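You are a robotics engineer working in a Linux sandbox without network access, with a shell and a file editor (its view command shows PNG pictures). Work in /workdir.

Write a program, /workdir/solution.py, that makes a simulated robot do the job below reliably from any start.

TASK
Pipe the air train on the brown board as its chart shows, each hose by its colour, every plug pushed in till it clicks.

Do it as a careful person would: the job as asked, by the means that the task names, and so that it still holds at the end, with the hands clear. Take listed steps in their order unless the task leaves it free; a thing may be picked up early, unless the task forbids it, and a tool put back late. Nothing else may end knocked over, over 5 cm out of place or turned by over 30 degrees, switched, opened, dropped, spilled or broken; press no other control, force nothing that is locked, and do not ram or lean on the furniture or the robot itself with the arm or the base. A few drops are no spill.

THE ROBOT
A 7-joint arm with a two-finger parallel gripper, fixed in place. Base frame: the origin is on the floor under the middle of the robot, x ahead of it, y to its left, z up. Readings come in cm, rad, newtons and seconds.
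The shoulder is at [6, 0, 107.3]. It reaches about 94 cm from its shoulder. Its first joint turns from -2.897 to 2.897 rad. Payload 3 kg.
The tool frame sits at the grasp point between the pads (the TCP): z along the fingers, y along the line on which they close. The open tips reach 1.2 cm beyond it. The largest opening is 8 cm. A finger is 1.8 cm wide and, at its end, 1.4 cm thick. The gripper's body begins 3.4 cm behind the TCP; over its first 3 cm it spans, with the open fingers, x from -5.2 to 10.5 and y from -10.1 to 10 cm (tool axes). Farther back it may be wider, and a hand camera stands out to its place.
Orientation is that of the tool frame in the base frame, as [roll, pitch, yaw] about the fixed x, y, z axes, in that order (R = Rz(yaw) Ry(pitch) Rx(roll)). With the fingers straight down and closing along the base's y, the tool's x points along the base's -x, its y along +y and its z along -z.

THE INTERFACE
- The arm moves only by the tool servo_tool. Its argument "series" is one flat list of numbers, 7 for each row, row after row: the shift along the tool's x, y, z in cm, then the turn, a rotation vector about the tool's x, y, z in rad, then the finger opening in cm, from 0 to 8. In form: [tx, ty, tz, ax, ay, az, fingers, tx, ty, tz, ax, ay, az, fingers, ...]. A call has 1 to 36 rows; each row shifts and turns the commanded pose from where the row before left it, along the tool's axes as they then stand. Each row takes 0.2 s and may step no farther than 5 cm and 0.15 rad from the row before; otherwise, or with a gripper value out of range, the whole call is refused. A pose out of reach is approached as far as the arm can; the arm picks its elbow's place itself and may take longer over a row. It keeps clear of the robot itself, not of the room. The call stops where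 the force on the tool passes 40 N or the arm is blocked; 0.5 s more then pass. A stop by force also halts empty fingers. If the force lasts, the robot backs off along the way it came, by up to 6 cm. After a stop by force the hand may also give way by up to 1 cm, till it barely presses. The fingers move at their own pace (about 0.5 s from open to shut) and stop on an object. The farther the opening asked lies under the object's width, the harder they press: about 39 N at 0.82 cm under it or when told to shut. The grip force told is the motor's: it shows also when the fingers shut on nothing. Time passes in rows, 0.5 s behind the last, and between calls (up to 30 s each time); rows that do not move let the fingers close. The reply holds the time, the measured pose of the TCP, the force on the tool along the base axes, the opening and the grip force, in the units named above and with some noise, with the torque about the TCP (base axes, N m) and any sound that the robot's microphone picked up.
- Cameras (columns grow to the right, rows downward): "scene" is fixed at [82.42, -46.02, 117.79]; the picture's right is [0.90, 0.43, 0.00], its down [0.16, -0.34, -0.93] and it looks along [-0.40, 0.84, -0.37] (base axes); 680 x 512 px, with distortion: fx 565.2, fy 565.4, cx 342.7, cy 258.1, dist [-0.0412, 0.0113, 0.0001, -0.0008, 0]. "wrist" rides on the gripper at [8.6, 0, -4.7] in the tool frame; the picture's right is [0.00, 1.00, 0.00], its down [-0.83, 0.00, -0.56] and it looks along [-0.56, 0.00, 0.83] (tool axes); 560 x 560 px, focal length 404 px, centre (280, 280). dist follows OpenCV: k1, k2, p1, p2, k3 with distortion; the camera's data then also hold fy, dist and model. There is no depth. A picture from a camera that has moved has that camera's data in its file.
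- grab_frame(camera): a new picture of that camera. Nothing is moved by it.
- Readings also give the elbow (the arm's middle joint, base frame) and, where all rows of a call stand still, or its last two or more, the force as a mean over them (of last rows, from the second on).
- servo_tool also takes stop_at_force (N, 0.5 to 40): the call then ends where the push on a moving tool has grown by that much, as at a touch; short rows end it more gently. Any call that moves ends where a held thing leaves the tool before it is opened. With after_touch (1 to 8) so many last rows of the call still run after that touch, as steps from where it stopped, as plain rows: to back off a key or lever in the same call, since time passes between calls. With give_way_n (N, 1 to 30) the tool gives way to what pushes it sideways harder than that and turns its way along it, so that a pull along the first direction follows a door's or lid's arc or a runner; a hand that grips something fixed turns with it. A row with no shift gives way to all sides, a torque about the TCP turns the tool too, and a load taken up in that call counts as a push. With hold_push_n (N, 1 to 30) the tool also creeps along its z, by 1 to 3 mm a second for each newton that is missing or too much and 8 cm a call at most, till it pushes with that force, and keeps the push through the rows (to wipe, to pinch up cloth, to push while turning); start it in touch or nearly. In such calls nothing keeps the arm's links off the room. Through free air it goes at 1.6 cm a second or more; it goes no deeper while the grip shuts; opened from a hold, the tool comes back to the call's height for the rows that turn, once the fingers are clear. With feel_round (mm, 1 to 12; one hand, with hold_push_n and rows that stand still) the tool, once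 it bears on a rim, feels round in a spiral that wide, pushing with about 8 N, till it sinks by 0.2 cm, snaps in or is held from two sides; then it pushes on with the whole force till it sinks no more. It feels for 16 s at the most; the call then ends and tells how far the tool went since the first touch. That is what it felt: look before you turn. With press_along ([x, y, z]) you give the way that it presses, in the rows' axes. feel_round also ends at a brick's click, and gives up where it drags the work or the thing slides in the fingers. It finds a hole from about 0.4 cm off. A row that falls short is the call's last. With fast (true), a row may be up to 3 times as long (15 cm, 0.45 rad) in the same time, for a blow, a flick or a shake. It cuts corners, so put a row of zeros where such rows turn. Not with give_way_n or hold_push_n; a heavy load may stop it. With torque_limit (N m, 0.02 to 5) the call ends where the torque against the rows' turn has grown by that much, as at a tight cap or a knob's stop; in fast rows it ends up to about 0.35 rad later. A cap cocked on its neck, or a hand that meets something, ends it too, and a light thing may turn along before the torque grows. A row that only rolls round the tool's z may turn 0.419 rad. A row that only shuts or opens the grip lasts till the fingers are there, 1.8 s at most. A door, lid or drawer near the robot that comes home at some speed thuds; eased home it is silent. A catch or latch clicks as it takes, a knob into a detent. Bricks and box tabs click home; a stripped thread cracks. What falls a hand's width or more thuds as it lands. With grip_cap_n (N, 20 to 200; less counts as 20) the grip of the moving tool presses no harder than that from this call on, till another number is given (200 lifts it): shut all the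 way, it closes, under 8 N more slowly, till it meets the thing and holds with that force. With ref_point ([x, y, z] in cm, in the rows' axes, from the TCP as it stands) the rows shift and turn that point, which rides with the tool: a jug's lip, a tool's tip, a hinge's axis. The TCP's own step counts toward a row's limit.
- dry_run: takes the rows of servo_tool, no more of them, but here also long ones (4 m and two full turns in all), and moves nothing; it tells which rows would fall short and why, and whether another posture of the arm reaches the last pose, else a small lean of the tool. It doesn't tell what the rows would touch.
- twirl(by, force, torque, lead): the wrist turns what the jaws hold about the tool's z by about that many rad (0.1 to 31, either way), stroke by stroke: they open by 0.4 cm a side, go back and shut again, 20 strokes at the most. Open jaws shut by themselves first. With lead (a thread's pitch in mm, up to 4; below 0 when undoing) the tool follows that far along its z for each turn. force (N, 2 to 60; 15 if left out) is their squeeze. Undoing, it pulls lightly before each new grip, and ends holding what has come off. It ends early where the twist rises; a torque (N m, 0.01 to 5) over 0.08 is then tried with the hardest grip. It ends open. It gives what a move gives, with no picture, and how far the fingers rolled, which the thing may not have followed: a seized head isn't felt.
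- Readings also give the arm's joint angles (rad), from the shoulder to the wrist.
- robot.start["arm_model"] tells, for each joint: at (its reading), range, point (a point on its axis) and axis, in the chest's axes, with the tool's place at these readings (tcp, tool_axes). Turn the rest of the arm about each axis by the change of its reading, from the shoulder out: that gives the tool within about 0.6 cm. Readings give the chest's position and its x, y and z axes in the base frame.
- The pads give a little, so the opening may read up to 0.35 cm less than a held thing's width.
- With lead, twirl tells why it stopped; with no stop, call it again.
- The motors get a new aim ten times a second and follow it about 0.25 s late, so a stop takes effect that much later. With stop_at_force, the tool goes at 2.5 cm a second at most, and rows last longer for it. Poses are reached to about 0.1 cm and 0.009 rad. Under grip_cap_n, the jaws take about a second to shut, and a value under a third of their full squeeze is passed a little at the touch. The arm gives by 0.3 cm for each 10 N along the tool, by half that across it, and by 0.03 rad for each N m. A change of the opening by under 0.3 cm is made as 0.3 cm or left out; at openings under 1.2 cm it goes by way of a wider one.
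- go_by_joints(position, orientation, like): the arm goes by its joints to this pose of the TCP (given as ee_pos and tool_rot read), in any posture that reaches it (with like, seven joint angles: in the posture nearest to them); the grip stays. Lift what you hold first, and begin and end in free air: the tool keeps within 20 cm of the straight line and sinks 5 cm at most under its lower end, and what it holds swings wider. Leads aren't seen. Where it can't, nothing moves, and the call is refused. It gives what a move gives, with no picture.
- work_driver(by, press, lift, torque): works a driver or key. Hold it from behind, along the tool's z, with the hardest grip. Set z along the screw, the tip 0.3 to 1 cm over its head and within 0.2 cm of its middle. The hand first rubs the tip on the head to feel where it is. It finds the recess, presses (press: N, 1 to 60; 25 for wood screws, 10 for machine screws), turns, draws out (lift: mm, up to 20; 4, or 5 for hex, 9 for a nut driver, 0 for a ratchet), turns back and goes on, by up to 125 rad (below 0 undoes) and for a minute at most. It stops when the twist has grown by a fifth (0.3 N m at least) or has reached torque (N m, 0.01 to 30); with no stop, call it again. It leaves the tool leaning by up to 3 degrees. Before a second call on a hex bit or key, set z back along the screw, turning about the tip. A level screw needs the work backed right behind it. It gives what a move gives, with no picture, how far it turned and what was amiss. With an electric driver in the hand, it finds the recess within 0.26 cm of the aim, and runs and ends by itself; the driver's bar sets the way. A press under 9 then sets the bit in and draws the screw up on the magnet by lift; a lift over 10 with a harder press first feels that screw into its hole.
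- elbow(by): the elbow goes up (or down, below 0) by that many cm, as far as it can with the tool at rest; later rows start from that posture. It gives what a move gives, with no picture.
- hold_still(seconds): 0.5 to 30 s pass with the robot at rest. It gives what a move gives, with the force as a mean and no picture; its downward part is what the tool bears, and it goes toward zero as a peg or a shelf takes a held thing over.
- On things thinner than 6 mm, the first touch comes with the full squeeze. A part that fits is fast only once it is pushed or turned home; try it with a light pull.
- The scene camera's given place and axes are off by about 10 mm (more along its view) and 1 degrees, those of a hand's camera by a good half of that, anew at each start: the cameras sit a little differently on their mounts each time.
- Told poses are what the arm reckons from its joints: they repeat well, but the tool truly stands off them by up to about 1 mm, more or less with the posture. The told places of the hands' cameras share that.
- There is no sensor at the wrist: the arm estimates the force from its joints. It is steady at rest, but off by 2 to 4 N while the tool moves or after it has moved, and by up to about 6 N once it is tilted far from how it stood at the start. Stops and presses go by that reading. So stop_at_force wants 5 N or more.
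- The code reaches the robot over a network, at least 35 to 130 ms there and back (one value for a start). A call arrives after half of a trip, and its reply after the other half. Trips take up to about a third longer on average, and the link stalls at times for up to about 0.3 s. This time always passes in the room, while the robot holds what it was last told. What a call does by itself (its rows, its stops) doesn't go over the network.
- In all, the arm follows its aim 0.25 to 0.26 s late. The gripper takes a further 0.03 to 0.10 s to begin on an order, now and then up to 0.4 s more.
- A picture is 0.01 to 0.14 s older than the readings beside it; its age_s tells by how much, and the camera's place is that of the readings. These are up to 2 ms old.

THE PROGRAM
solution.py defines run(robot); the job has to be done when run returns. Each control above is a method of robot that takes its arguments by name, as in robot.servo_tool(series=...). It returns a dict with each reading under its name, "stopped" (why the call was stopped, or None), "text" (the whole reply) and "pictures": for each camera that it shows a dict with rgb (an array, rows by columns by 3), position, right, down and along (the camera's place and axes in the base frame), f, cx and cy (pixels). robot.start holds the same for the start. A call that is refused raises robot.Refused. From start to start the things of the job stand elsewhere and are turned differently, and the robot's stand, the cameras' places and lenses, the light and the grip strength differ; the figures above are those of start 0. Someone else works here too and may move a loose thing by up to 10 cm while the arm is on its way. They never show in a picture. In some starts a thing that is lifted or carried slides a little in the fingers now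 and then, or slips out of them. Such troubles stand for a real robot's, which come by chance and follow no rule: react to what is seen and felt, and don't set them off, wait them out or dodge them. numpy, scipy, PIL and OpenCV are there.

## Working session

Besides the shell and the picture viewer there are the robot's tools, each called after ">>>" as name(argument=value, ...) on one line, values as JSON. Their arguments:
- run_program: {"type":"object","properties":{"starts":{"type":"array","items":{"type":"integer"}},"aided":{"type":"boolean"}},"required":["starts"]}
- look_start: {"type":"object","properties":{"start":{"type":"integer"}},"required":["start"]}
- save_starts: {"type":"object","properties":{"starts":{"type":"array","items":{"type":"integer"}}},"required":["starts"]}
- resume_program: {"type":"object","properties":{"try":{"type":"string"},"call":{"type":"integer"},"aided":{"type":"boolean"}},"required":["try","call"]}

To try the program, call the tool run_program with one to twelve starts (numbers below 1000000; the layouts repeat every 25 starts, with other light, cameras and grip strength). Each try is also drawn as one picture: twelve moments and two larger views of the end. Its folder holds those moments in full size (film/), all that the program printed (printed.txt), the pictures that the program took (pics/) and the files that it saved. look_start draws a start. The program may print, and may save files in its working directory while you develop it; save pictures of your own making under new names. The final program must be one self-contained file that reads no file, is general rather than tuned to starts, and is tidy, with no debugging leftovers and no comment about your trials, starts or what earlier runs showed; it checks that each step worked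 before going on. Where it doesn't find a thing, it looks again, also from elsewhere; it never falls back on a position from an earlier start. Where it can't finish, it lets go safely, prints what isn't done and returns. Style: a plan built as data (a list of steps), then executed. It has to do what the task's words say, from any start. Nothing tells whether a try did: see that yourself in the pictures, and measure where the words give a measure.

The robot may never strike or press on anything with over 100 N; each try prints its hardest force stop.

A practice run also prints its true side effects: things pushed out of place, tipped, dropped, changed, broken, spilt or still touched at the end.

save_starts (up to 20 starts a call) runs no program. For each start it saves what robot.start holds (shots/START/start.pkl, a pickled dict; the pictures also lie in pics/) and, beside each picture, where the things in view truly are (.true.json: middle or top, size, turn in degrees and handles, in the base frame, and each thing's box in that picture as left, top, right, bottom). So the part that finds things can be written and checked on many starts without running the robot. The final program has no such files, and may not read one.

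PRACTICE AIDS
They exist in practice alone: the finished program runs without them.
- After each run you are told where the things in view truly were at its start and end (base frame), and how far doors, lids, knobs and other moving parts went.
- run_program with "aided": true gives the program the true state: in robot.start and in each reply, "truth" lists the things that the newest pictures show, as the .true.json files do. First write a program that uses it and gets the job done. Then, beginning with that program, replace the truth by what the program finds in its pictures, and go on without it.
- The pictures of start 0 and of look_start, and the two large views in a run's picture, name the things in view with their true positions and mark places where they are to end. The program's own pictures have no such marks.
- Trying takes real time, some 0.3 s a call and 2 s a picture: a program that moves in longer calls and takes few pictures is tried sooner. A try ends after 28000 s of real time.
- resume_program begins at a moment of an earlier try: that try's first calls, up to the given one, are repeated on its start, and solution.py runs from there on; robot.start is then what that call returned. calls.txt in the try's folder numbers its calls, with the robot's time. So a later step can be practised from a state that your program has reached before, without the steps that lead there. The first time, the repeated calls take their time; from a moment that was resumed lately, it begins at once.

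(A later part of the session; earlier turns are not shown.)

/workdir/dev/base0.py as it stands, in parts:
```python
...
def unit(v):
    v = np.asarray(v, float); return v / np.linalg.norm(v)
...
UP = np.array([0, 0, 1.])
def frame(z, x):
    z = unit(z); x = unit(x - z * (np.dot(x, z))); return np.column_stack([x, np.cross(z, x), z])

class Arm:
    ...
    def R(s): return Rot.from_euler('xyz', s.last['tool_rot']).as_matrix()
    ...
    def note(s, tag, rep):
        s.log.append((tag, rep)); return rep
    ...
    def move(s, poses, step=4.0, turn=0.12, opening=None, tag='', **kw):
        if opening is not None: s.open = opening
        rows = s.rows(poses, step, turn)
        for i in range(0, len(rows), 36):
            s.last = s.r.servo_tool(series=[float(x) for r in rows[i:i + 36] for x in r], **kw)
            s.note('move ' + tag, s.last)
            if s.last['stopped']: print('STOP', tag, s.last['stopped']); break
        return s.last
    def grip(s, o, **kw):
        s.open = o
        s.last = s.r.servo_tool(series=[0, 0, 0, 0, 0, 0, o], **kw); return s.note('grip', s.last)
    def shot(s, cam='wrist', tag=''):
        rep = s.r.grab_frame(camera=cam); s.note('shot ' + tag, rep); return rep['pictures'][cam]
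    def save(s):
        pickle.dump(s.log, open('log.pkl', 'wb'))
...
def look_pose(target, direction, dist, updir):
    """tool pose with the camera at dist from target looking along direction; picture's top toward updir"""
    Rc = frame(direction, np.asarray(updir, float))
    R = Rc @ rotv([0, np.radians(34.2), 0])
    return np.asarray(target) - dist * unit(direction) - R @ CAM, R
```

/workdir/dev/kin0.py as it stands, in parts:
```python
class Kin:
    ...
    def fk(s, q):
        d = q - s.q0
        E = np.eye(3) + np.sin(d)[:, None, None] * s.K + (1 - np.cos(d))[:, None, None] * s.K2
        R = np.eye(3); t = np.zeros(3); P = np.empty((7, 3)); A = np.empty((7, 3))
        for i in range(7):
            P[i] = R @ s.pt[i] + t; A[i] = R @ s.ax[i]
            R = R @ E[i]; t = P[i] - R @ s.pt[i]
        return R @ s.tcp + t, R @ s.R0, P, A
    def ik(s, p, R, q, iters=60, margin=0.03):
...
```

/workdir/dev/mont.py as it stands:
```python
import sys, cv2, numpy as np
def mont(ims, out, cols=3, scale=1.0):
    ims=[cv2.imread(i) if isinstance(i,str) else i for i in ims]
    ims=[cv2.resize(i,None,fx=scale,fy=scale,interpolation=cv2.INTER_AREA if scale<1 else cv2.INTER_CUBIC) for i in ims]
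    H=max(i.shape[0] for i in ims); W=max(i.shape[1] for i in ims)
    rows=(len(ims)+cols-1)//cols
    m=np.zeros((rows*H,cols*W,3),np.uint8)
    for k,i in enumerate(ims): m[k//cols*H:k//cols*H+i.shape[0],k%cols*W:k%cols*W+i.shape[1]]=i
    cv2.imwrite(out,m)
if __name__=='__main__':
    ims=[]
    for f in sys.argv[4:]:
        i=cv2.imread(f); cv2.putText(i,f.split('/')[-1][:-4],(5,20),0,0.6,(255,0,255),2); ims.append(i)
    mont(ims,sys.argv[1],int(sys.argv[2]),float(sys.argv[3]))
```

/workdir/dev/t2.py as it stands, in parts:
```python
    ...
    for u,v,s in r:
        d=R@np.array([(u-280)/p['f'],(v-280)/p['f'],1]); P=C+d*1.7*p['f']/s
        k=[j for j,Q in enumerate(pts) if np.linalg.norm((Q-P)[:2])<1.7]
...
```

```bash
cd /workdir; cat > dev/t5.py <<'EOF'
exec(open('dev/base0.py').read()); exec(open('dev/kin0.py').read())
from scipy.optimize import minimize
np.set_printoptions(precision=2,suppress=True,linewidth=150)
st=pickle.load(open('shots/0/start.pkl','rb')); K=Kin(st)
def best(p,R,q0):
    def con(x):
        p1,R1,P,A=K.fk(x[:7]); return np.r_[(p1-p)/30,cv2.Rodrigues(R@R1.T)[0].ravel()]
    def ineq(x):
        P=K.fk(x[:7])[2]
        return np.r_[x[:7]-K.lim[:,0]-x[7],K.lim[:,1]-x[:7]-x[7],(P[3,2]-108)/30]
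    s=minimize(lambda x:-x[7],np.r_[q0,0],constraints=[{'type':'eq','fun':con},{'type':'ineq','fun':ineq}],method='SLSQP',options={'maxiter':100})
    return s.x if np.abs(con(s.x)).max()<1e-3 else np.r_[q0,-9]
for r in (48,52,56,62,70):
  for yaw in (-20,-10,0,10,20):
    row=[]
    for th in (0,10,20):
        n=np.array([np.cos(np.radians(yaw)),np.sin(np.radians(yaw)),0])
        z=n*np.cos(np.radians(th))-UP*np.sin(np.radians(th)); R=frame(z,UP); p=np.array([6+r,0,84.8])
        x=best(p,R,[-1.4,1.3,1.04,2.43,2.55,1.05,-0.92]); P=K.fk(x[:7])[2]
        row.append('%5.2f (el %3.0f wr %2.0f)'%(x[7],P[3,2],P[4,2]-74))
        if th==0: x0=x
    print(r,yaw,*row,x0[:7])
EOF
python3 dev/t5.py
```

```text
48 -20  0.21 (el 108 wr 14)  0.00 (el 108 wr 17) -0.24 (el 108 wr 20) [-1.45  1.39  0.93  2.71  2.65  1.66 -1.15]
48 -10  0.33 (el 108 wr 15)  0.09 (el 108 wr 17) -0.17 (el 108 wr 19) [-1.58  1.4   0.94  2.69  2.53  1.36 -1.14]
48 0  0.38 (el 110 wr 15)  0.17 (el 108 wr 17) -0.12 (el 108 wr 19) [-1.64  1.34  0.97  2.65  2.45  1.11 -1.04]
48 10  0.43 (el 112 wr 16)  0.27 (el 116 wr 20)  0.04 (el 131 wr 25) [-1.67  1.3   1.01  2.61  2.33  0.9  -0.9 ]
48 20  0.48 (el 113 wr 18)  0.46 (el 120 wr 21)  0.31 (el 133 wr 26) [-1.66  1.25  1.05  2.56  2.16  0.75 -0.7 ]
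52 -20  0.14 (el 108 wr 15) -0.07 (el 108 wr 17) -0.29 (el 108 wr 20) [-1.38  1.4   0.98  2.6   2.72  1.62 -1.13]
52 -10  0.25 (el 108 wr 15)  0.03 (el 108 wr 17) -0.22 (el 108 wr 20) [-1.49  1.41  0.99  2.58  2.61  1.34 -1.12]
52 0  0.35 (el 109 wr 15)  0.11 (el 108 wr 17) -0.18 (el 108 wr 19) [-1.55  1.38  1.02  2.55  2.51  1.09 -1.04]
52 10  0.47 (el 113 wr 17)  0.22 (el 116 wr 20)  0.02 (el 132 wr 26) [-1.54  1.26  1.04  2.51  2.4   0.93 -0.84]
52 20  0.57 (el 116 wr 18)  0.43 (el 122 wr 22)  0.29 (el 132 wr 26) [-1.5   1.16  1.04  2.47  2.22  0.82 -0.6 ]
56 -20  0.08 (el 108 wr 15) -0.12 (el 108 wr 18) -0.34 (el 108 wr 20) [-1.31  1.41  1.02  2.49  2.79  1.57 -1.12]
56 -10  0.19 (el 108 wr 15) -0.03 (el 108 wr 17) -0.27 (el 108 wr 20) [-1.41  1.42  1.03  2.47  2.67  1.3  -1.1 ]
56 0  0.31 (el 108 wr 15)  0.06 (el 108 wr 17) -0.22 (el 108 wr 19) [-1.48  1.42  1.06  2.43  2.55  1.04 -1.05]
56 10  0.43 (el 112 wr 17)  0.18 (el 117 wr 20)  0.01 (el 132 wr 26) [-1.46  1.3   1.06  2.39  2.44  0.88 -0.84]
56 20  0.60 (el 117 wr 18)  0.41 (el 122 wr 22)  0.29 (el 132 wr 26) [-1.38  1.13  1.03  2.36  2.26  0.83 -0.54]
62 -20  0.00 (el 108 wr 15) -0.19 (el 108 wr 18) -0.40 (el 108 wr 20) [-1.2   1.42  1.07  2.31  2.86  1.49 -1.1 ]
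62 -10  0.12 (el 108 wr 15) -0.09 (el 108 wr 18) -0.33 (el 108 wr 20) [-1.28  1.42  1.07  2.29  2.74  1.24 -1.07]
62 0  0.25 (el 108 wr 15)  0.00 (el 108 wr 18) -0.28 (el 113 wr 21) [-1.34  1.43  1.09  2.25  2.62  1.   -1.01]
62 10  0.38 (el 111 wr 17)  0.14 (el 117 wr 21)  0.00 (el 131 wr 26) [-1.33  1.34  1.09  2.2   2.48  0.82 -0.82]
62 20  0.57 (el 116 wr 19)  0.39 (el 120 wr 22)  0.30 (el 130 wr 26) [-1.24  1.16  1.02  2.17  2.29  0.78 -0.49]
70 -20 -0.08 (el 108 wr 15) -0.26 (el 108 wr 18) -0.47 (el 108 wr 20) [-1.03  1.43  1.09  2.03  2.94  1.37 -1.06]
70 -10  0.05 (el 108 wr 15) -0.16 (el 108 wr 18) -0.40 (el 108 wr 20) [-1.1   1.43  1.09  2.01  2.82  1.14 -1.03]
70 0  0.19 (el 108 wr 16) -0.05 (el 108 wr 18) -0.34 (el 112 wr 21) [-1.14  1.43  1.11  1.97  2.67  0.91 -0.95]
70 10  0.36 (el 110 wr 17)  0.12 (el 116 wr 21)  0.03 (el 128 wr 26) [-1.13  1.37  1.09  1.92  2.51  0.74 -0.75]
70 20  0.56 (el 115 wr 19)  0.42 (el 117 wr 22)  0.35 (el 126 wr 26) [-1.02  1.17  0.96  1.9   2.3   0.73 -0.36]
```

```bash
cd /workdir; cat > dev/e2.py <<'EOF'
def run(robot):
    a = Arm(robot)
    sc = robot.start['pictures']['scene']
    c = sc['position'] + 30 * sc['along'] + 4 * sc['down']
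    z = sc['down']
    a.move([(c, frame(z, -sc['right']))], opening=1.5); a.shot('scene'); a.shot()
    a.move([(c, frame(z, sc['along']))]); a.shot('scene')
    a.move([(c, frame(z, sc['along']))], opening=8); a.shot('scene')
    a.save()
EOF
cat dev/base0.py dev/e2.py > solution.py
```

```text
(no output)
```

>>> run_program(starts=[0])

```text
start 0: the program ran to its end; ended at 8 s after 7 calls; force stops 0; side effects: none; picture: runs/005_start0/film.png
truly, at the start (base frame, cm): blue air hose middle [80.5, 24.2, 74.5]; blue hose plug middle [71.1, 16.7, 74.8], turned 25.0 degrees; blue hose plug middle [69.5, 22.2, 74.7], turned -93.0 degrees; red air hose middle [25.3, 37.2, 74.4]; red hose plug middle [35.7, 31.5, 74.7], turned 43.0 degrees; red hose plug middle [32.0, 28.3, 74.7], turned 42.0 degrees; yellow air hose middle [50.7, 21.1, 74.4]; yellow hose plug middle [39.4, 24.6, 74.7], turned -125.0 degrees; yellow hose plug middle [42.4, 28.4, 74.7], turned -127.0 degrees; green air hose middle [73.0, 17.6, 75.2]; green hose plug middle [72.5, 6.1, 74.8], turned -1.0 degrees; green hose plug middle [68.9, 8.0, 74.9], turned -17.0 degrees; black air hose middle [23.8, 64.0, 76.9]; black hose plug middle [12.1, 59.5, 74.7], turned -55.0 degrees
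truly, at the end (base frame, cm): blue air hose middle [80.5, 24.2, 74.5]; blue hose plug middle [71.1, 16.7, 74.8], turned 25.0 degrees; blue hose plug middle [69.5, 22.2, 74.7], turned -93.0 degrees; red air hose middle [25.3, 37.2, 74.4]; red hose plug middle [35.7, 31.5, 74.7], turned 43.0 degrees; red hose plug middle [32.0, 28.3, 74.7], turned 42.0 degrees; yellow air hose middle [50.7, 21.1, 74.4]; yellow hose plug middle [39.4, 24.6, 74.7], turned -125.0 degrees; yellow hose plug middle [42.4, 28.4, 74.7], turned -127.0 degrees; green air hose middle [73.0, 17.6, 75.2]; green hose plug middle [72.5, 6.1, 74.8], turned -1.0 degrees; green hose plug middle [68.9, 8.0, 74.9], turned -17.0 degrees
```

```bash
cd /workdir; cat > dev/t6.py <<'EOF'
exec(open('dev/base0.py').read())
import sys; sys.path.insert(0,'dev')
from mont import mont
log=pickle.load(open('runs/005_start0/log.pkl','rb'))
ims=[]
for t,r in log:
    if 'ee_pos' in r: last=r
    if t.startswith('shot') and 'scene' in r['pictures']:
        p=r['pictures']['scene']; im=cv2.resize(p['rgb'][...,::-1],None,fx=2,fy=2,interpolation=cv2.INTER_CUBIC)
        R=Rot.from_euler('xyz',last['tool_rot']).as_matrix(); t0=np.array(last['ee_pos'])
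        Rc=np.column_stack([p['right'],p['down'],p['along']])
        ax=0 if len(ims)==0 else 1
        for i in range(-12,13):
            for z in range(-14,3):
                v=np.zeros(3); v[ax]=i; v[2]=z; c=Rc.T@(t0+R@v-p['position'])
                u=2*(c[:2]/c[2]*p['f']+[p['cx'],p['cy']])
                cv2.circle(im,tuple(u.astype(int)),2 if (i%5 or z%5) else 4,(0,0,255) if (i==0 or z==0) else (255,0,0),-1)
        ims.append(im[130:780,250:1130])
mont(ims[:2],'tmp/m.png',2,1)
EOF
python3 dev/t6.py
```

```text
(no output)
```

View /workdir/tmp/m.png

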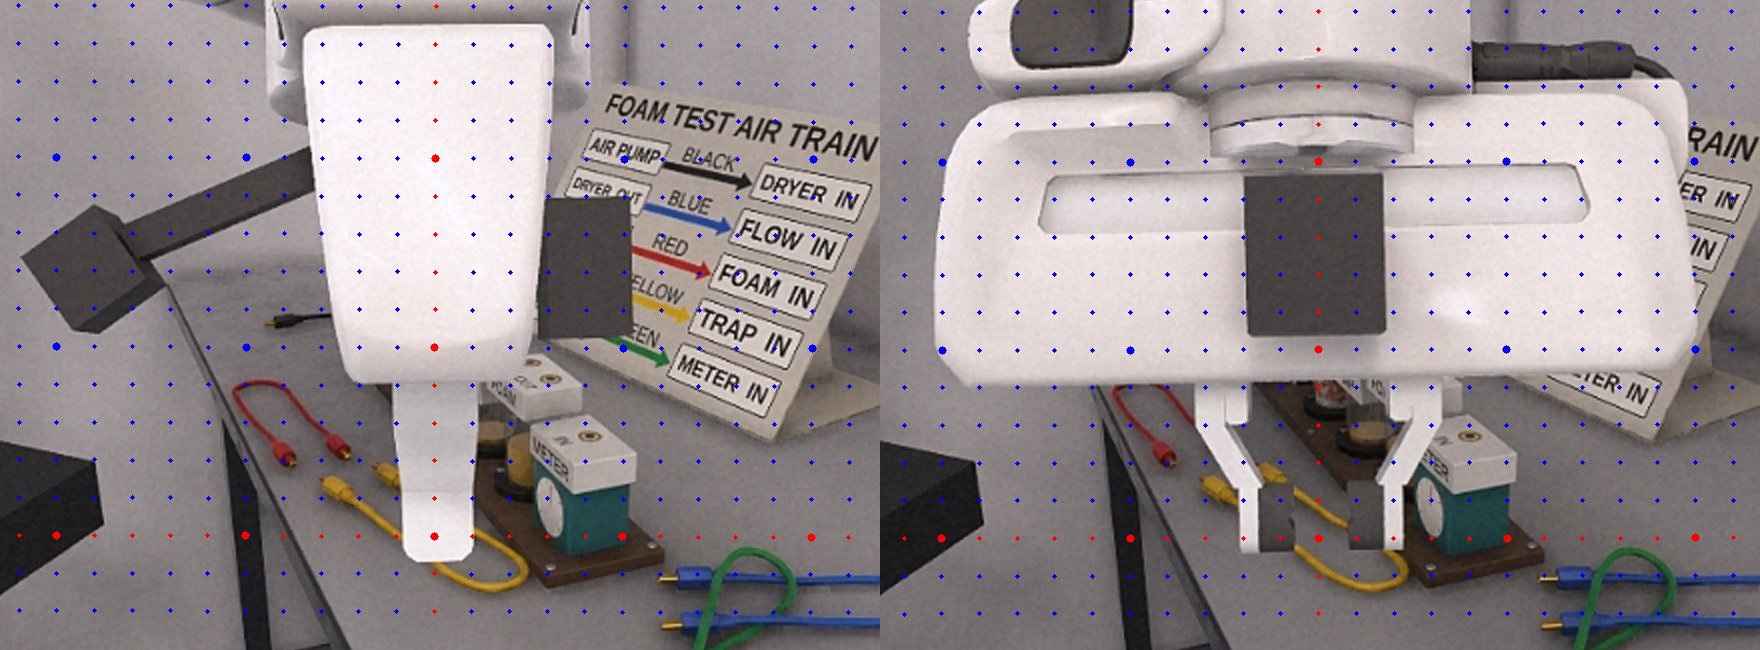

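```bash
cd /workdir; cat > dev/e3.py <<'EOF'
def show(tag, r):
    print(tag, r['ee_pos'], 'F', r['force'], 'open', r['opening'], r['grip_force'], 'q', r['joint angles'], r['stopped'])
def run(robot):
    a = Arm(robot)
    u = unit([0.707, -0.707, 0]); n = np.array([-u[1], u[0], 0])
    th = np.radians(50)
    ax = unit([0.68, -0.73, 0]); c = np.array([32.0, 28.3, 74.75])
    z = np.sin(th) * ax - np.cos(th) * UP; R = frame(z, ax)
    h = 1.2 * np.cos(th) + 0.9 * np.sin(th) + 0.12
    p = c - 0.75 * ax; p[2] = 74 + h
    show('above', a.move([(p + 12 * UP, R)], opening=3.5))
    show('near', a.move([(p + 1.5 * UP, R)]))
    a.shot(); a.shot('scene')
    show('touch', a.move([(p - 0.6 * UP, R)], step=0.2, stop_at_force=6))
    show('up', a.move([(a.p + 0.15 * UP, R)]))
    show('grip', a.grip(0)); a.shot(); a.shot('scene')
    tip = R.T @ (c + 2.4 * ax - a.p); print('tip', tip)
    show('lift', a.move([(a.p + 8 * UP, R)])); a.shot(); a.shot('scene')
    R2 = frame(np.cos(th) * n - np.sin(th) * UP, -UP)
    S = np.array([38.32, 47.42, 83.66])
    show('turn', a.move([(S - 15 * n + 8 * UP + 8*u, R2)], step=2)); a.shot(); a.shot('scene')
    show('front', a.move([(S - 8 * n + 1.0 * UP - R2 @ tip, R2)], step=2)); a.shot(); a.shot('scene')
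    show('hover', a.move([(S + 0.6 * UP - R2 @ tip, R2)], step=1)); a.shot(); a.shot('scene')
    r = a.move([(S - 1.8 * UP - R2 @ tip, R2)], step=0.15, stop_at_force=25); show('push', r); print(r['text']); print('tip at', a.p + a.R @ tip - S); a.shot(); a.shot('scene')
    show('open', a.grip(2.4))
    show('back', a.move([(a.p - 8 * R2[:, 2], R2)], step=1)); a.shot(); a.shot('scene')
    show('away', a.move([look_pose(S - 8 * n, 0.4 * n - UP, 35, -n)])); a.shot(); a.shot('scene')
    a.save()
EOF
cat dev/base0.py dev/e3.py > solution.py
```

```text
(no output)
```

>>> run_program(starts=[0], aided=true)

```text
start 0: the program ran to its end; ended at 30 s after 31 calls; force stops 0; side effects: none; picture: runs/006_start0/film.png
truly, at the start (base frame, cm): blue air hose middle [80.5, 24.2, 74.5]; blue hose plug middle [71.1, 16.7, 74.8], turned 25.0 degrees; blue hose plug middle [69.5, 22.2, 74.7], turned -93.0 degrees; red air hose middle [25.3, 37.2, 74.4]; red hose plug middle [35.7, 31.5, 74.7], turned 43.0 degrees; red hose plug middle [32.0, 28.3, 74.7], turned 42.0 degrees; yellow air hose middle [50.7, 21.1, 74.4]; yellow hose plug middle [39.4, 24.6, 74.7], turned -125.0 degrees; yellow hose plug middle [42.4, 28.4, 74.7], turned -127.0 degrees; green air hose middle [73.0, 17.6, 75.2]; green hose plug middle [72.5, 6.1, 74.8], turned -1.0 degrees; green hose plug middle [68.9, 8.0, 74.9], turned -17.0 degrees; black air hose middle [23.8, 64.0, 76.9]; black hose plug middle [12.1, 59.5, 74.7], turned -55.0 degrees
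truly, at the end (base frame, cm): blue air hose middle [80.5, 24.2, 74.5]; blue hose plug middle [71.1, 16.7, 74.8], turned 25.0 degrees; blue hose plug middle [69.5, 22.2, 74.7], turned -93.0 degrees; red air hose middle [42.6, 37.9, 81.5]; red hose plug middle [33.1, 43.7, 75.0], turned 50.0 degrees; red hose plug middle [36.4, 47.4, 85.1], turned 35.0 degrees; yellow air hose middle [50.7, 21.1, 74.4]; yellow hose plug middle [39.4, 24.6, 74.7], turned -125.0 degrees; yellow hose plug middle [42.4, 28.4, 74.7], turned -127.0 degrees; green air hose middle [73.0, 17.6, 75.2]; green hose plug middle [72.5, 6.1, 74.8], turned -1.0 degrees; green hose plug middle [68.9, 8.0, 74.9], turned -17.0 degrees; black air hose middle [23.8, 64.0, 76.9]; black hose plug middle [12.1, 59.5, 74.7], turned -55.0 degrees
 asked; the commanded pose now lies on the row's line, as far along as the tool got
touch [31.49, 28.81, 75.63] F [-2.2, -2.1, 2.9] open 3.5 0.1 q [0.803, 0.522, 0.302, 2.414, -1.166, 1.086, -0.194] stopped in row 10: the force on the tool changed by as much as was asked; the commanded pose now lies on the row's line, as far along as the tool got
up [31.49, 28.83, 75.72] F [-3.0, -1.3, 2.0] open 3.5 0.1 q [0.808, 0.524, 0.304, 2.41, -1.159, 1.098, -0.187] None
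grip [31.48, 28.85, 75.76] F [-2.7, -1.1, 2.8] open 1.38 39.6 q [0.808, 0.522, 0.304, 2.41, -1.159, 1.098, -0.187] None
tip [ 1.25549895 -0.00561321  3.06752645]
lift [31.47, 28.87, 83.75] F [-0.7, -0.9, -0.3] open 1.38 38.9 q [0.773, 0.274, 0.367, 2.499, -1.016, 1.14, -0.363] None
turn [33.35, 31.14, 91.75] F [-0.1, -0.1, 0.0] open 1.38 39.1 q [-1.105, 0.815, 1.649, 2.808, -2.185, 0.602, 1.574] None
front [31.96, 40.93, 87.69] F [0.4, -0.4, -0.7] open 1.38 38.6 q [-0.552, 0.871, 1.395, 2.597, -2.231, 0.789, 1.749] None
hover [37.66, 46.76, 87.43] F [0.3, 0.3, -0.2] open 1.38 39.0 q [-0.367, 0.949, 1.274, 2.351, -2.173, 0.759, 1.627] None
STOP  stopped in row 12: the force on the tool changed by as much as was asked; the commanded pose now lies on the row's line, as far along as the tool got
push [37.6, 46.71, 86.78] F [1.3, 0.3, 1.1] open 1.38 38.7 q [-0.358, 0.958, 1.258, 2.347, -2.189, 0.759, 1.637] stopped in row 12: the force on the tool changed by as much as was asked; the commanded pose now lies on the row's line, as far along as the tool got
clock: 24.4
ee_pos: [37.6, 46.71, 86.78]
tool_rot: [3.136, 0.698, -2.359]
force: [1.3, 0.3, 1.1]
ft_torque: [0.06, -0.3, 0.11]
opening: 1.38
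grip_force: 38.7
joint angles: [-0.358, 0.958, 1.258, 2.347, -2.189, 0.759, 1.637]
elbow: [34.3, -2.19, 123.38]
joints allow a turn about the tool's z of: [0.873, -6.283]
chest position: [0.02, -0.0, 107.3]
chest axes: [[1.0, 0.0, -0.0001], [0.0, 1.0, 0.0], [0.0001, 0.0, 1.0]]
stopped in row 12: the force on the tool changed by as much as was asked; the commanded pose now lies on the row's line, as far along as the tool got
tip at [-0.01226249  0.0100553  -0.03700105]
open [37.6, 46.71, 86.78] F [1.3, 0.4, 0.1] open 2.39 0.1 q [-0.358, 0.96, 1.258, 2.347, -2.19, 0.759, 1.637] None
back [33.95, 43.14, 92.89] F [-0.4, -0.8, 2.3] open 2.39 0.1 q [-0.593, 0.812, 1.51, 2.529, -2.025, 0.735, 1.611] None
away [28.66, 37.81, 109.77] F [0.7, -0.3, -0.7] open 2.39 0.2 q [-0.648, 0.848, 1.958, 2.164, -0.616, 1.578, 0.815] None
```

```bash
cd /workdir; python3 dev/mont.py tmp/m.png 3 0.85 $(ls runs/006_start0/pics/*scene.png | tail -9); python3 dev/mont.py tmp/m2.png 3 0.85 $(ls runs/006_start0/pics/*wrist.png | tail -9); head -5 runs/006_start0/printed.txt
```

```text
above [31.52, 28.92, 87.61] F [-1.2, -0.5, 1.9] open 3.5 0.0 q [0.771, 0.152, 0.379, 2.527, -0.941, 1.155, -0.454] None
near [31.49, 28.78, 77.08] F [-1.2, -0.3, 1.8] open 3.5 0.0 q [0.799, 0.478, 0.314, 2.429, -1.134, 1.1, -0.216] None
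STOP  stopped in row 10: the force on the tool changed by as much as was asked; the commanded pose now lies on the row's line, as far along as the tool got
touch [31.49, 28.81, 75.63] F [-2.2, -2.1, 2.9] open 3.5 0.1 q [0.803, 0.522, 0.302, 2.414, -1.166, 1.086, -0.194] stopped in row 10: the force on the tool changed by as much as was asked; the commanded pose now lies on the row's line, as far along as the tool got
up [31.49, 28.83, 75.72] F [-3.0, -1.3, 2.0] open 3.5 0.1 q [0.808, 0.524, 0.304, 2.41, -1.159, 1.098, -0.187] None
```

View /workdir/tmp/m.png

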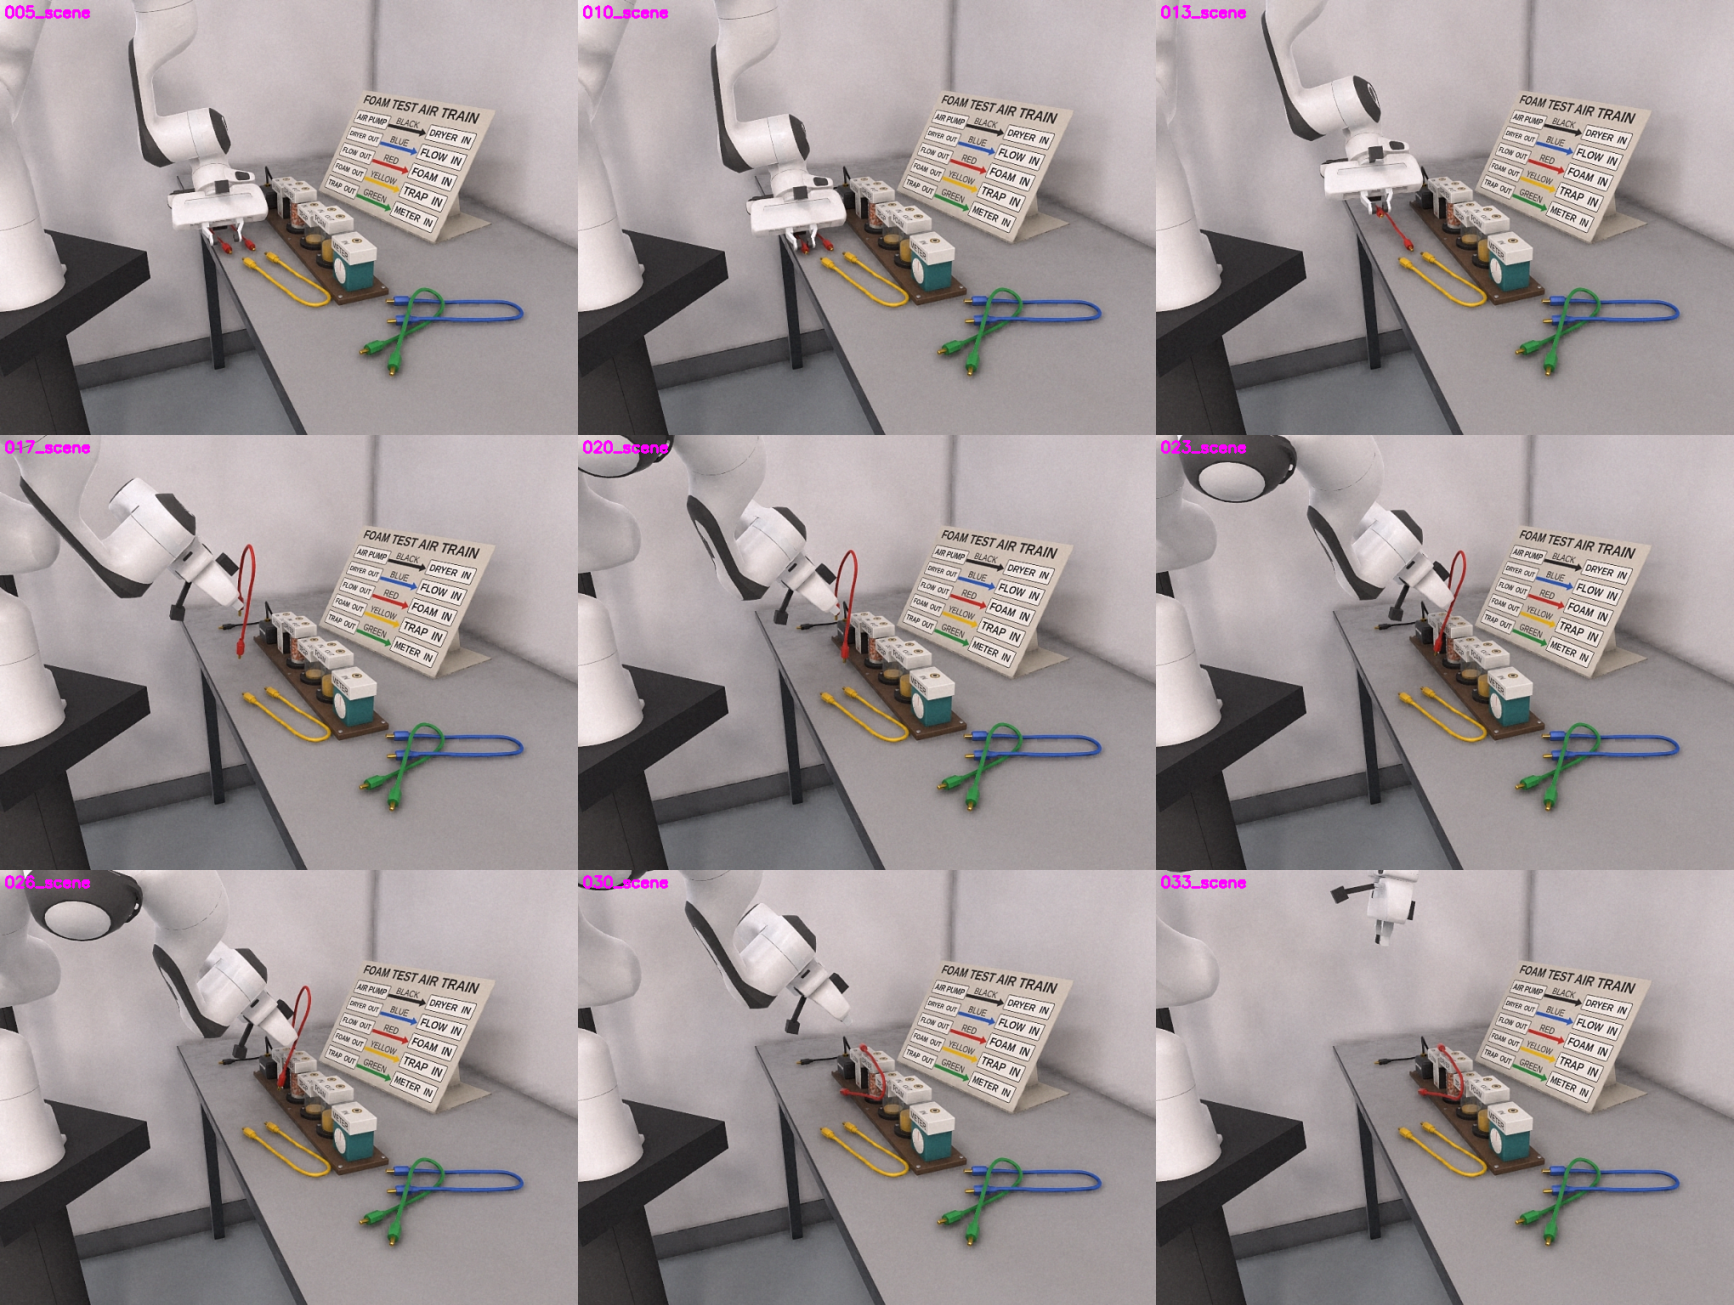

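View /workdir/tmp/m2.png

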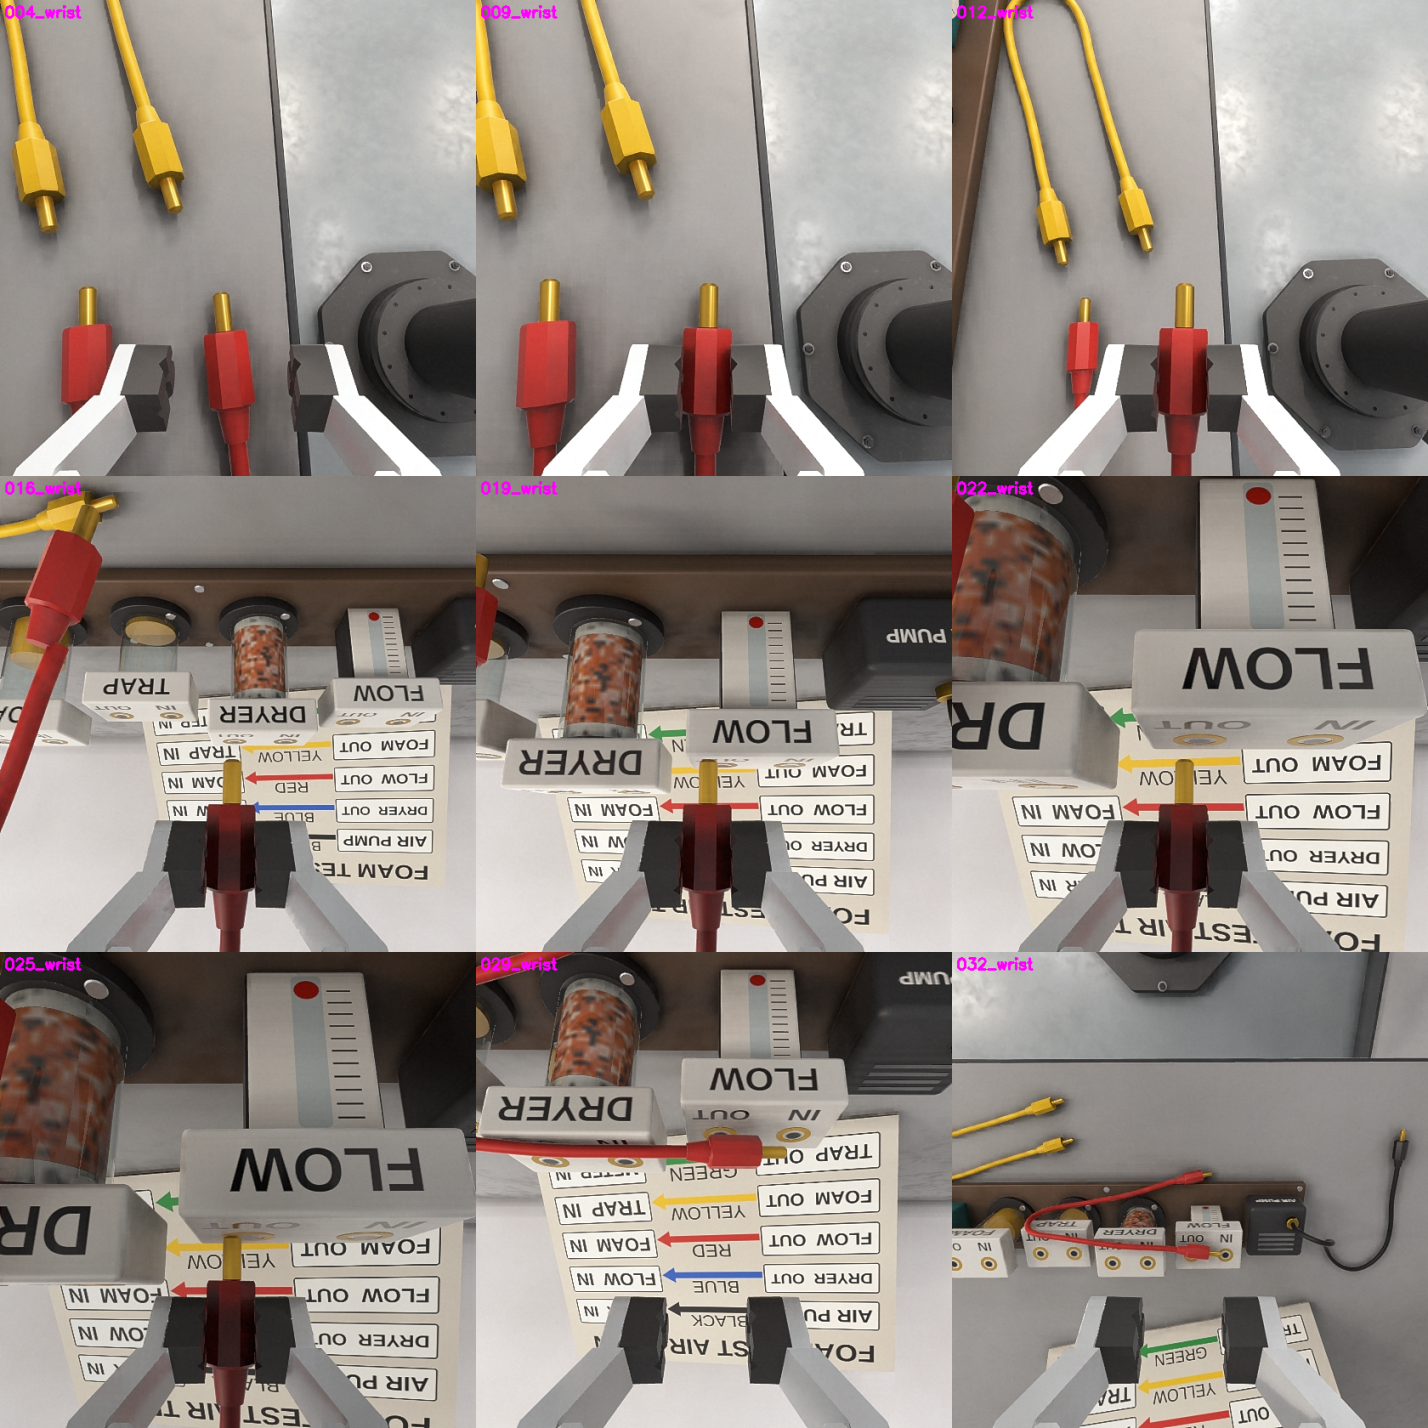

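```bash
cd /workdir; cat > dev/t5.py <<'EOF'
exec(open('dev/base0.py').read()); exec(open('dev/kin0.py').read())
from scipy.optimize import minimize
np.set_printoptions(precision=2,suppress=True,linewidth=170)
st=pickle.load(open('shots/0/start.pkl','rb')); K=Kin(st)
def best(p,R,q0):
    def con(x):
        p1,R1,P,A=K.fk(x[:7]); return np.r_[(p1-p)/30,cv2.Rodrigues(R@R1.T)[0].ravel()]
    def ineq(x):
        P=K.fk(x[:7])[2]
        return np.r_[x[:7]-K.lim[:,0]-x[7],K.lim[:,1]-x[:7]-x[7],(P[3,2]-115)/30]
    s=minimize(lambda x:-x[7],np.r_[q0,0],constraints=[{'type':'eq','fun':con},{'type':'ineq','fun':ineq}],method='SLSQP',options={'maxiter':100})
    return s.x if np.abs(con(s.x)).max()<1e-3 else np.r_[q0,-9]
for r in (48,56,68):
  for yaw in (-25,-12,0,12,25):
    row=[]
    for th in (35,45,55,65):
        n=np.array([np.cos(np.radians(yaw)),np.sin(np.radians(yaw)),0])
        z=n*np.cos(np.radians(th))-UP*np.sin(np.radians(th)); R=frame(z,-UP); p=np.array([6+r,0,85.2])
        x=best(p,R,[-1.2,0.95,1.27,2.35,-2.17,0.76,1.63]); y=best(p,R,[1.2,0.95,-1.27,2.35,2.17,0.76,-1.63])
        row.append('%5.2f %5.2f |'%(x[7],y[7]))
        if th==45: x0=x; y0=y
    print(r,yaw,*row,x0[:7],y0[:7])
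EOF
python3 dev/t5.py
python3 - <<'EOF'
import re
s=open('/workdir/dev/t2.py').read()
s=s.replace("P=C+d*1.7*p['f']/s","P=C+d*(84.4+0.6-C[2])/d[2]").replace("<1.7]","<1.9]")
open('/workdir/dev/t2.py','w').write(s)
EOF
python3 dev/t2.py | tail -22
```

```text
48 -25  0.16  0.06 |  0.27  0.52 |  0.39  0.64 |  0.49  0.54 | [-1.54  1.27  1.37  2.67 -2.43  1.3   1.81] [ 1.66  1.21 -1.18  2.49  2.34  0.37 -0.9 ]
48 -12  0.13  0.02 |  0.38  0.38 |  0.45  0.58 |  0.53  0.58 | [-1.6   1.15  1.33  2.65 -2.48  0.99  1.7 ] [ 1.69  1.24 -1.24  2.56  2.48  0.6  -1.2 ]
48 0  0.03  0.03 |  0.34  0.34 |  0.51  0.57 |  0.59  0.59 | [-1.66  1.21  1.29  2.61 -2.52  0.8   1.46] [ 1.66  1.21 -1.29  2.62  2.52  0.8  -1.46]
48 12  0.02  0.17 |  0.38  0.41 |  0.58  0.58 |  0.58  0.58 | [-1.69  1.24  1.24  2.56 -2.48  0.6   1.2 ] [ 1.48  0.82 -1.29  2.61  2.45  0.79 -1.96]
48 25  0.06  0.45 |  0.52  0.54 |  0.64  0.64 |  0.54  0.54 | [-1.66  1.21  1.18  2.49 -2.34  0.37  0.9 ] [-0.17  0.2   0.16  2.5   2.32  0.4  -2.72]
56 -25  0.18  0.15 |  0.31  0.62 |  0.44  0.79 |  0.54  0.77 | [-1.36  1.26  1.34  2.42 -2.37  1.23  1.77] [ 1.38  1.11 -1.1   2.22  2.24  0.24 -0.97]
56 -12  0.20  0.11 |  0.45  0.49 |  0.59  0.81 |  0.73  0.77 | [-1.4   1.2   1.29  2.4  -2.41  0.96  1.63] [ 1.46  1.24 -1.22  2.31  2.37  0.55 -1.18]
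56 0  0.12  0.12 |  0.44  0.44 |  0.73  0.78 |  0.77  0.77 | [-1.41  1.14  1.24  2.35 -2.43  0.7   1.49] [ 1.41  1.14 -1.24  2.35  2.43  0.7  -1.49]
56 12  0.11  0.23 |  0.49  0.50 |  0.80  0.81 |  0.77  0.77 | [-1.46  1.24  1.22  2.31 -2.37  0.55  1.18] [ 1.19  0.77 -1.11  2.34  2.36  0.67 -1.96]
56 25  0.15  0.51 |  0.62  0.70 |  0.79  0.79 |  0.77  0.77 | [-1.38  1.11  1.1   2.22 -2.24  0.24  0.97] [ 0.59  0.42 -0.59  2.3   2.16  0.53 -2.35]
68 -25  0.24  0.32 |  0.39  0.66 |  0.53  0.77 |  0.68  0.90 | [-1.06  1.24  1.24  1.99 -2.26  1.07  1.69] [ 0.99  1.07 -0.89  1.84  1.79  0.08 -0.69]
68 -12  0.31  0.26 |  0.54  0.71 |  0.69  0.82 |  0.99  0.92 | [-1.09  1.19  1.18  1.98 -2.27  0.81  1.54] [ 0.97  1.02 -0.92  1.85  2.15  0.23 -1.27]
68 0  0.26  0.26 |  0.63  0.64 |  0.86  0.89 |  0.95  0.95 | [-1.04  1.07  1.05  1.92 -2.23  0.51  1.45] [ 0.94  0.96 -0.93  1.9   2.22  0.41 -1.56]
68 12  0.26  0.37 |  0.71  0.72 |  0.82  0.97 |  0.92  1.00 | [-0.97  1.02  0.92  1.85 -2.15  0.23  1.27] [ 0.55  0.7  -0.53  1.88  2.14  0.34 -1.98]
68 25  0.32  0.68 |  0.66  0.97 |  0.77  1.04 |  0.90  1.05 | [-0.99  1.07  0.89  1.84 -1.79  0.08  0.69] [ 0.24  0.62 -0.23  1.89  1.9   0.39 -2.11]
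 [38.14 47.58 83.65]
 [41.53 44.17 85.16]
 [44.19 41.47 85.18]
 [47.63 38.1  83.15]
 [49.98 35.52 83.67]
 [50.29 35.37 83.22]
 [53.67 31.98 85.2 ]
 [56.36 29.3  85.2 ]
 [61.1  24.58 83.2 ]]
[3.81 4.8  3.8  4.81 3.49 0.34 4.79 3.8  6.69]
[9.59 0.92 0.14]
[3.55 2.44 0.16 0.09 0.01 0.   0.12 2.71 2.33 0.52]
[[ 0.    0.  ]
 [ 3.81  0.  ]
 [ 8.61 -0.01]
 [12.41 -0.03]
 [17.22  0.02]
 [20.7  -0.14]
 [21.03 -0.03]
 [25.82 -0.03]
 [29.62 -0.02]
 [36.31 -0.  ]] [ 0.71 -0.71  0.  ]
```

```bash
cd /workdir; cat > dev/e4.py <<'EOF'
def show(tag, r):
    print(tag, r['clock'], r['ee_pos'], 'F', r['force'], 'open', r['opening'], r['grip_force'], 'q', r['joint angles'], r['stopped'], [l for l in r['text'].split('\n')[12:]])
def goq(a, K, p, R, like):
    q = K.ik(np.array(p), R, like, 200)
    a.last = a.r.go_by_joints(position=[float(x) for x in p], orientation=[float(x) for x in Rot.from_matrix(R).as_euler('xyz')], like=[float(x) for x in q])
    print('wanted', q.round(2), np.round(p, 2))
    return a.note('goq', a.last)
def run(robot):
    a = Arm(robot); K = Kin(robot.start)
    u = unit([0.707, -0.707, 0]); n = np.array([-u[1], u[0], 0])
    th = np.radians(45)
    ax = unit([0.68, -0.73, 0]); c = np.array([32.0, 28.3, 74.75])
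    z = np.sin(th) * ax - np.cos(th) * UP; R = frame(z, ax)
    h = 1.2 * np.cos(th) + 0.9 * np.sin(th) + 0.12
    p = c - 0.75 * ax; p[2] = 74 + h
    a.grip(3.5)
    show('above', goq(a, K, p + 6 * UP, R, [0.77, 0.15, 0.38, 2.5, -0.9, 1.15, -0.45]))
    show('near', a.move([(p, R)], step=1))
    show('grip', a.grip(0)); a.shot()
    tip = R.T @ (c + 2.4 * ax - a.p); print('tip', tip)
    show('lift', a.move([(a.p + 15 * UP, R)])); a.shot('scene')
    R2 = frame(np.cos(th) * n - np.sin(th) * UP, -UP)
    S = np.array([38.14, 47.58, 83.68])
    show('turn', goq(a, K, S - 14 * n + 8 * UP, R2, [-0.45, 1.1, 1.29, 2.4, -2.35, 0.96, 1.63])); a.shot('scene')
    show('front', a.move([(S - 8 * n + 2.0 * UP - R2 @ tip, R2)], step=2))
    show('hover', a.move([(S + 0.4 * UP - R2 @ tip, R2)], step=1)); a.shot()
    d = R2.T @ -UP
    for i in range(14):
        r = a.move([(S + (0.4 - 0.15 * (i + 1)) * UP - R2 @ tip, R2)], step=0.2)
        print((a.p + a.R @ tip - S).round(2), r['force'], r['ft_torque'], r['text'].split('\n')[12:])
        if r['force'][2] > 28 or r['stopped']: break
    a.shot()
    show('open', a.grip(2.4))
    show('back', a.move([(a.p - 8 * R2[:, 2], R2)], step=1)); a.shot(); a.shot('scene')
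    show('side', a.move([(S - 10 * n + 7 * u + 2 * UP, R2)], step=2, opening=5)); a.shot()
    show('side', a.move([(S - 12 * n + 12 * u + 4 * UP, R2)], step=2)); a.shot(); a.shot('scene')
    a.save()
EOF
cat dev/base0.py dev/kin0.py dev/e4.py > solution.py
```

```text
(no output)
```

>>> run_program(starts=[0], aided=true)

```text
start 0: the program ran to its end; ended at 30 s after 29 calls; force stops 1, the hardest at 40 N; side effects: none; picture: runs/007_start0/film.png
truly, at the start (base frame, cm): blue air hose middle [80.5, 24.2, 74.5]; blue hose plug middle [71.1, 16.7, 74.8], turned 25.0 degrees; blue hose plug middle [69.5, 22.2, 74.7], turned -93.0 degrees; red air hose middle [25.3, 37.2, 74.4]; red hose plug middle [35.7, 31.5, 74.7], turned 43.0 degrees; red hose plug middle [32.0, 28.3, 74.7], turned 42.0 degrees; yellow air hose middle [50.7, 21.1, 74.4]; yellow hose plug middle [39.4, 24.6, 74.7], turned -125.0 degrees; yellow hose plug middle [42.4, 28.4, 74.7], turned -127.0 degrees; green air hose middle [73.0, 17.6, 75.2]; green hose plug middle [72.5, 6.1, 74.8], turned -1.0 degrees; green hose plug middle [68.9, 8.0, 74.9], turned -17.0 degrees; black air hose middle [23.8, 64.0, 76.9]; black hose plug middle [12.1, 59.5, 74.7], turned -55.0 degrees
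truly, at the end (base frame, cm): blue air hose middle [80.5, 24.2, 74.5]; blue hose plug middle [71.1, 16.7, 74.8], turned 25.0 degrees; blue hose plug middle [69.5, 22.2, 74.7], turned -93.0 degrees; red air hose middle [40.4, 38.9, 77.1]; red hose plug middle [30.7, 45.2, 74.9], turned 51.0 degrees; red hose plug middle [32.3, 46.0, 76.2], turned 47.0 degrees; yellow air hose middle [50.7, 21.1, 74.4]; yellow hose plug middle [39.4, 24.6, 74.7], turned -125.0 degrees; yellow hose plug middle [42.4, 28.4, 74.7], turned -127.0 degrees; green air hose middle [73.0, 17.6, 75.2]; green hose plug middle [72.5, 6.1, 74.8], turned -1.0 degrees; green hose plug middle [68.9, 8.0, 74.9], turned -17.0 degrees; black air hose middle [23.8, 64.0, 76.9]; black hose plug middle [12.1, 59.5, 74.7], turned -55.0 degrees; air train chart middle [58.1, 67.4, 87.3], turned -33.0 degrees
open 3.5 0.0 q [0.714, 0.304, 0.379, 2.513, -1.052, 1.03, -0.344] None []
near 5.1 [31.53, 28.85, 75.62] F [-0.6, 0.1, 1.2] open 3.5 0.1 q [0.773, 0.489, 0.295, 2.442, -1.162, 0.993, -0.216] None []
grip 6.1 [31.52, 28.86, 75.6] F [-0.7, 0.0, 1.0] open 1.4 39.2 q [0.773, 0.489, 0.295, 2.442, -1.162, 0.993, -0.216] None ['chest axes: [[1.0, 0.0, 0.0], [0.0, 1.0, 0.0], [0.0, 0.0, 1.0]]']
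tip [1.61710642 0.03047169 2.81918795]
lift 7.7 [31.52, 28.76, 90.65] F [-0.9, -0.2, 0.1] open 1.4 39.5 q [0.724, 0.016, 0.4, 2.573, -0.841, 1.091, -0.581] None []
wanted [-0.79  0.98  1.62  2.8  -2.26  0.93  1.73] [28.24 37.68 91.68]
turn 12.7 [28.28, 37.67, 91.67] F [0.0, 2.3, 0.0] open 1.4 38.7 q [-0.789, 0.993, 1.613, 2.805, -2.258, 0.935, 1.714] None []
front 14.0 [31.9, 41.39, 88.85] F [0.5, 1.3, -0.3] open 1.4 39.0 q [-0.599, 1.021, 1.436, 2.639, -2.353, 0.929, 1.737] None []
hover 16.3 [37.52, 46.77, 87.21] F [0.4, 0.9, 0.8] open 1.4 38.7 q [-0.414, 1.087, 1.311, 2.388, -2.332, 0.88, 1.644] None []
[-0.    0.06  0.26] [0.2, 0.7, 0.7] [-0.1, -0.19, 0.1] []
[-0.    0.01  0.05] [2.3, -0.5, 0.7] [0.12, 0.02, 0.16] []
[-0.    0.02 -0.05] [1.8, -0.3, -0.3] [0.17, -0.13, 0.19] []
[ 0.06 -0.01 -0.01] [1.7, -1.1, 2.9] [0.06, -0.15, 0.23] []
[ 0.05 -0.01 -0.02] [2.0, -0.5, 10.7] [0.17, -0.18, 0.08] []
[ 0.05 -0.01 -0.02] [5.0, -3.5, 24.9] [0.14, -0.33, 0.08] []
STOP  stopped in row 4: the force on the tool passed its limit at 40 N (the readings are from after the stop); the commanded pose is now the measured one
[ 0.08  0.03 -0.07] [0.8, 0.5, 2.3] [-0.05, -0.03, 0.08] ['stops so far: 1, the hardest at 40 N', 'stopped in row 4: the force on the tool passed its limit at 40 N (the readings are from after the stop); the commanded pose is now the measured one']
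open 24.2 [37.6, 47.0, 86.69] F [0.2, 0.6, 0.7] open 2.39 0.1 q [-0.398, 1.093, 1.297, 2.382, -2.365, 0.888, 1.665] None ['chest axes: [[1.0, 0.0, 0.0], [0.0, 1.0, 0.0], [0.0, 0.0, 1.0]]', 'stops so far: 1, the hardest at 40 N']
back 26.5 [33.55, 42.99, 92.3] F [0.1, -0.3, 0.1] open 2.39 0.1 q [-0.613, 0.986, 1.511, 2.581, -2.222, 0.885, 1.651] None ['stops so far: 1, the hardest at 40 N']
side 28.5 [36.0, 35.62, 85.7] F [0.2, -0.7, 2.7] open 4.99 0.0 q [-0.766, 1.03, 1.321, 2.658, -2.519, 0.787, 1.693] None ['heard: thud', 'stops so far: 1, the hardest at 40 N']
side 29.7 [38.12, 30.58, 87.66] F [0.9, 0.8, -0.5] open 4.99 0.1 q [-0.99, 0.963, 1.386, 2.707, -2.489, 0.649, 1.609] None ['stops so far: 1, the hardest at 40 N']
```

```bash
cd /workdir; ls runs/007_start0/pics/*.png; python3 - <<'EOF'
import sys,glob,cv2; sys.path.insert(0,'dev')
from mont import mont
f=sorted(glob.glob('runs/007_start0/pics/*wrist.png'))
mont([cv2.imread(x)[240:520,150:410] for x in f[1:4]],'tmp/m.png',3,2.3)
EOF
```

```text
runs/007_start0/pics/000_scene.png
runs/007_start0/pics/000_wrist.png
runs/007_start0/pics/006_wrist.png
runs/007_start0/pics/008_scene.png
runs/007_start0/pics/011_scene.png
runs/007_start0/pics/014_wrist.png
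runs/007_start0/pics/024_wrist.png
runs/007_start0/pics/027_wrist.png
runs/007_start0/pics/028_scene.png
runs/007_start0/pics/030_wrist.png
runs/007_start0/pics/032_wrist.png
runs/007_start0/pics/033_scene.png
```

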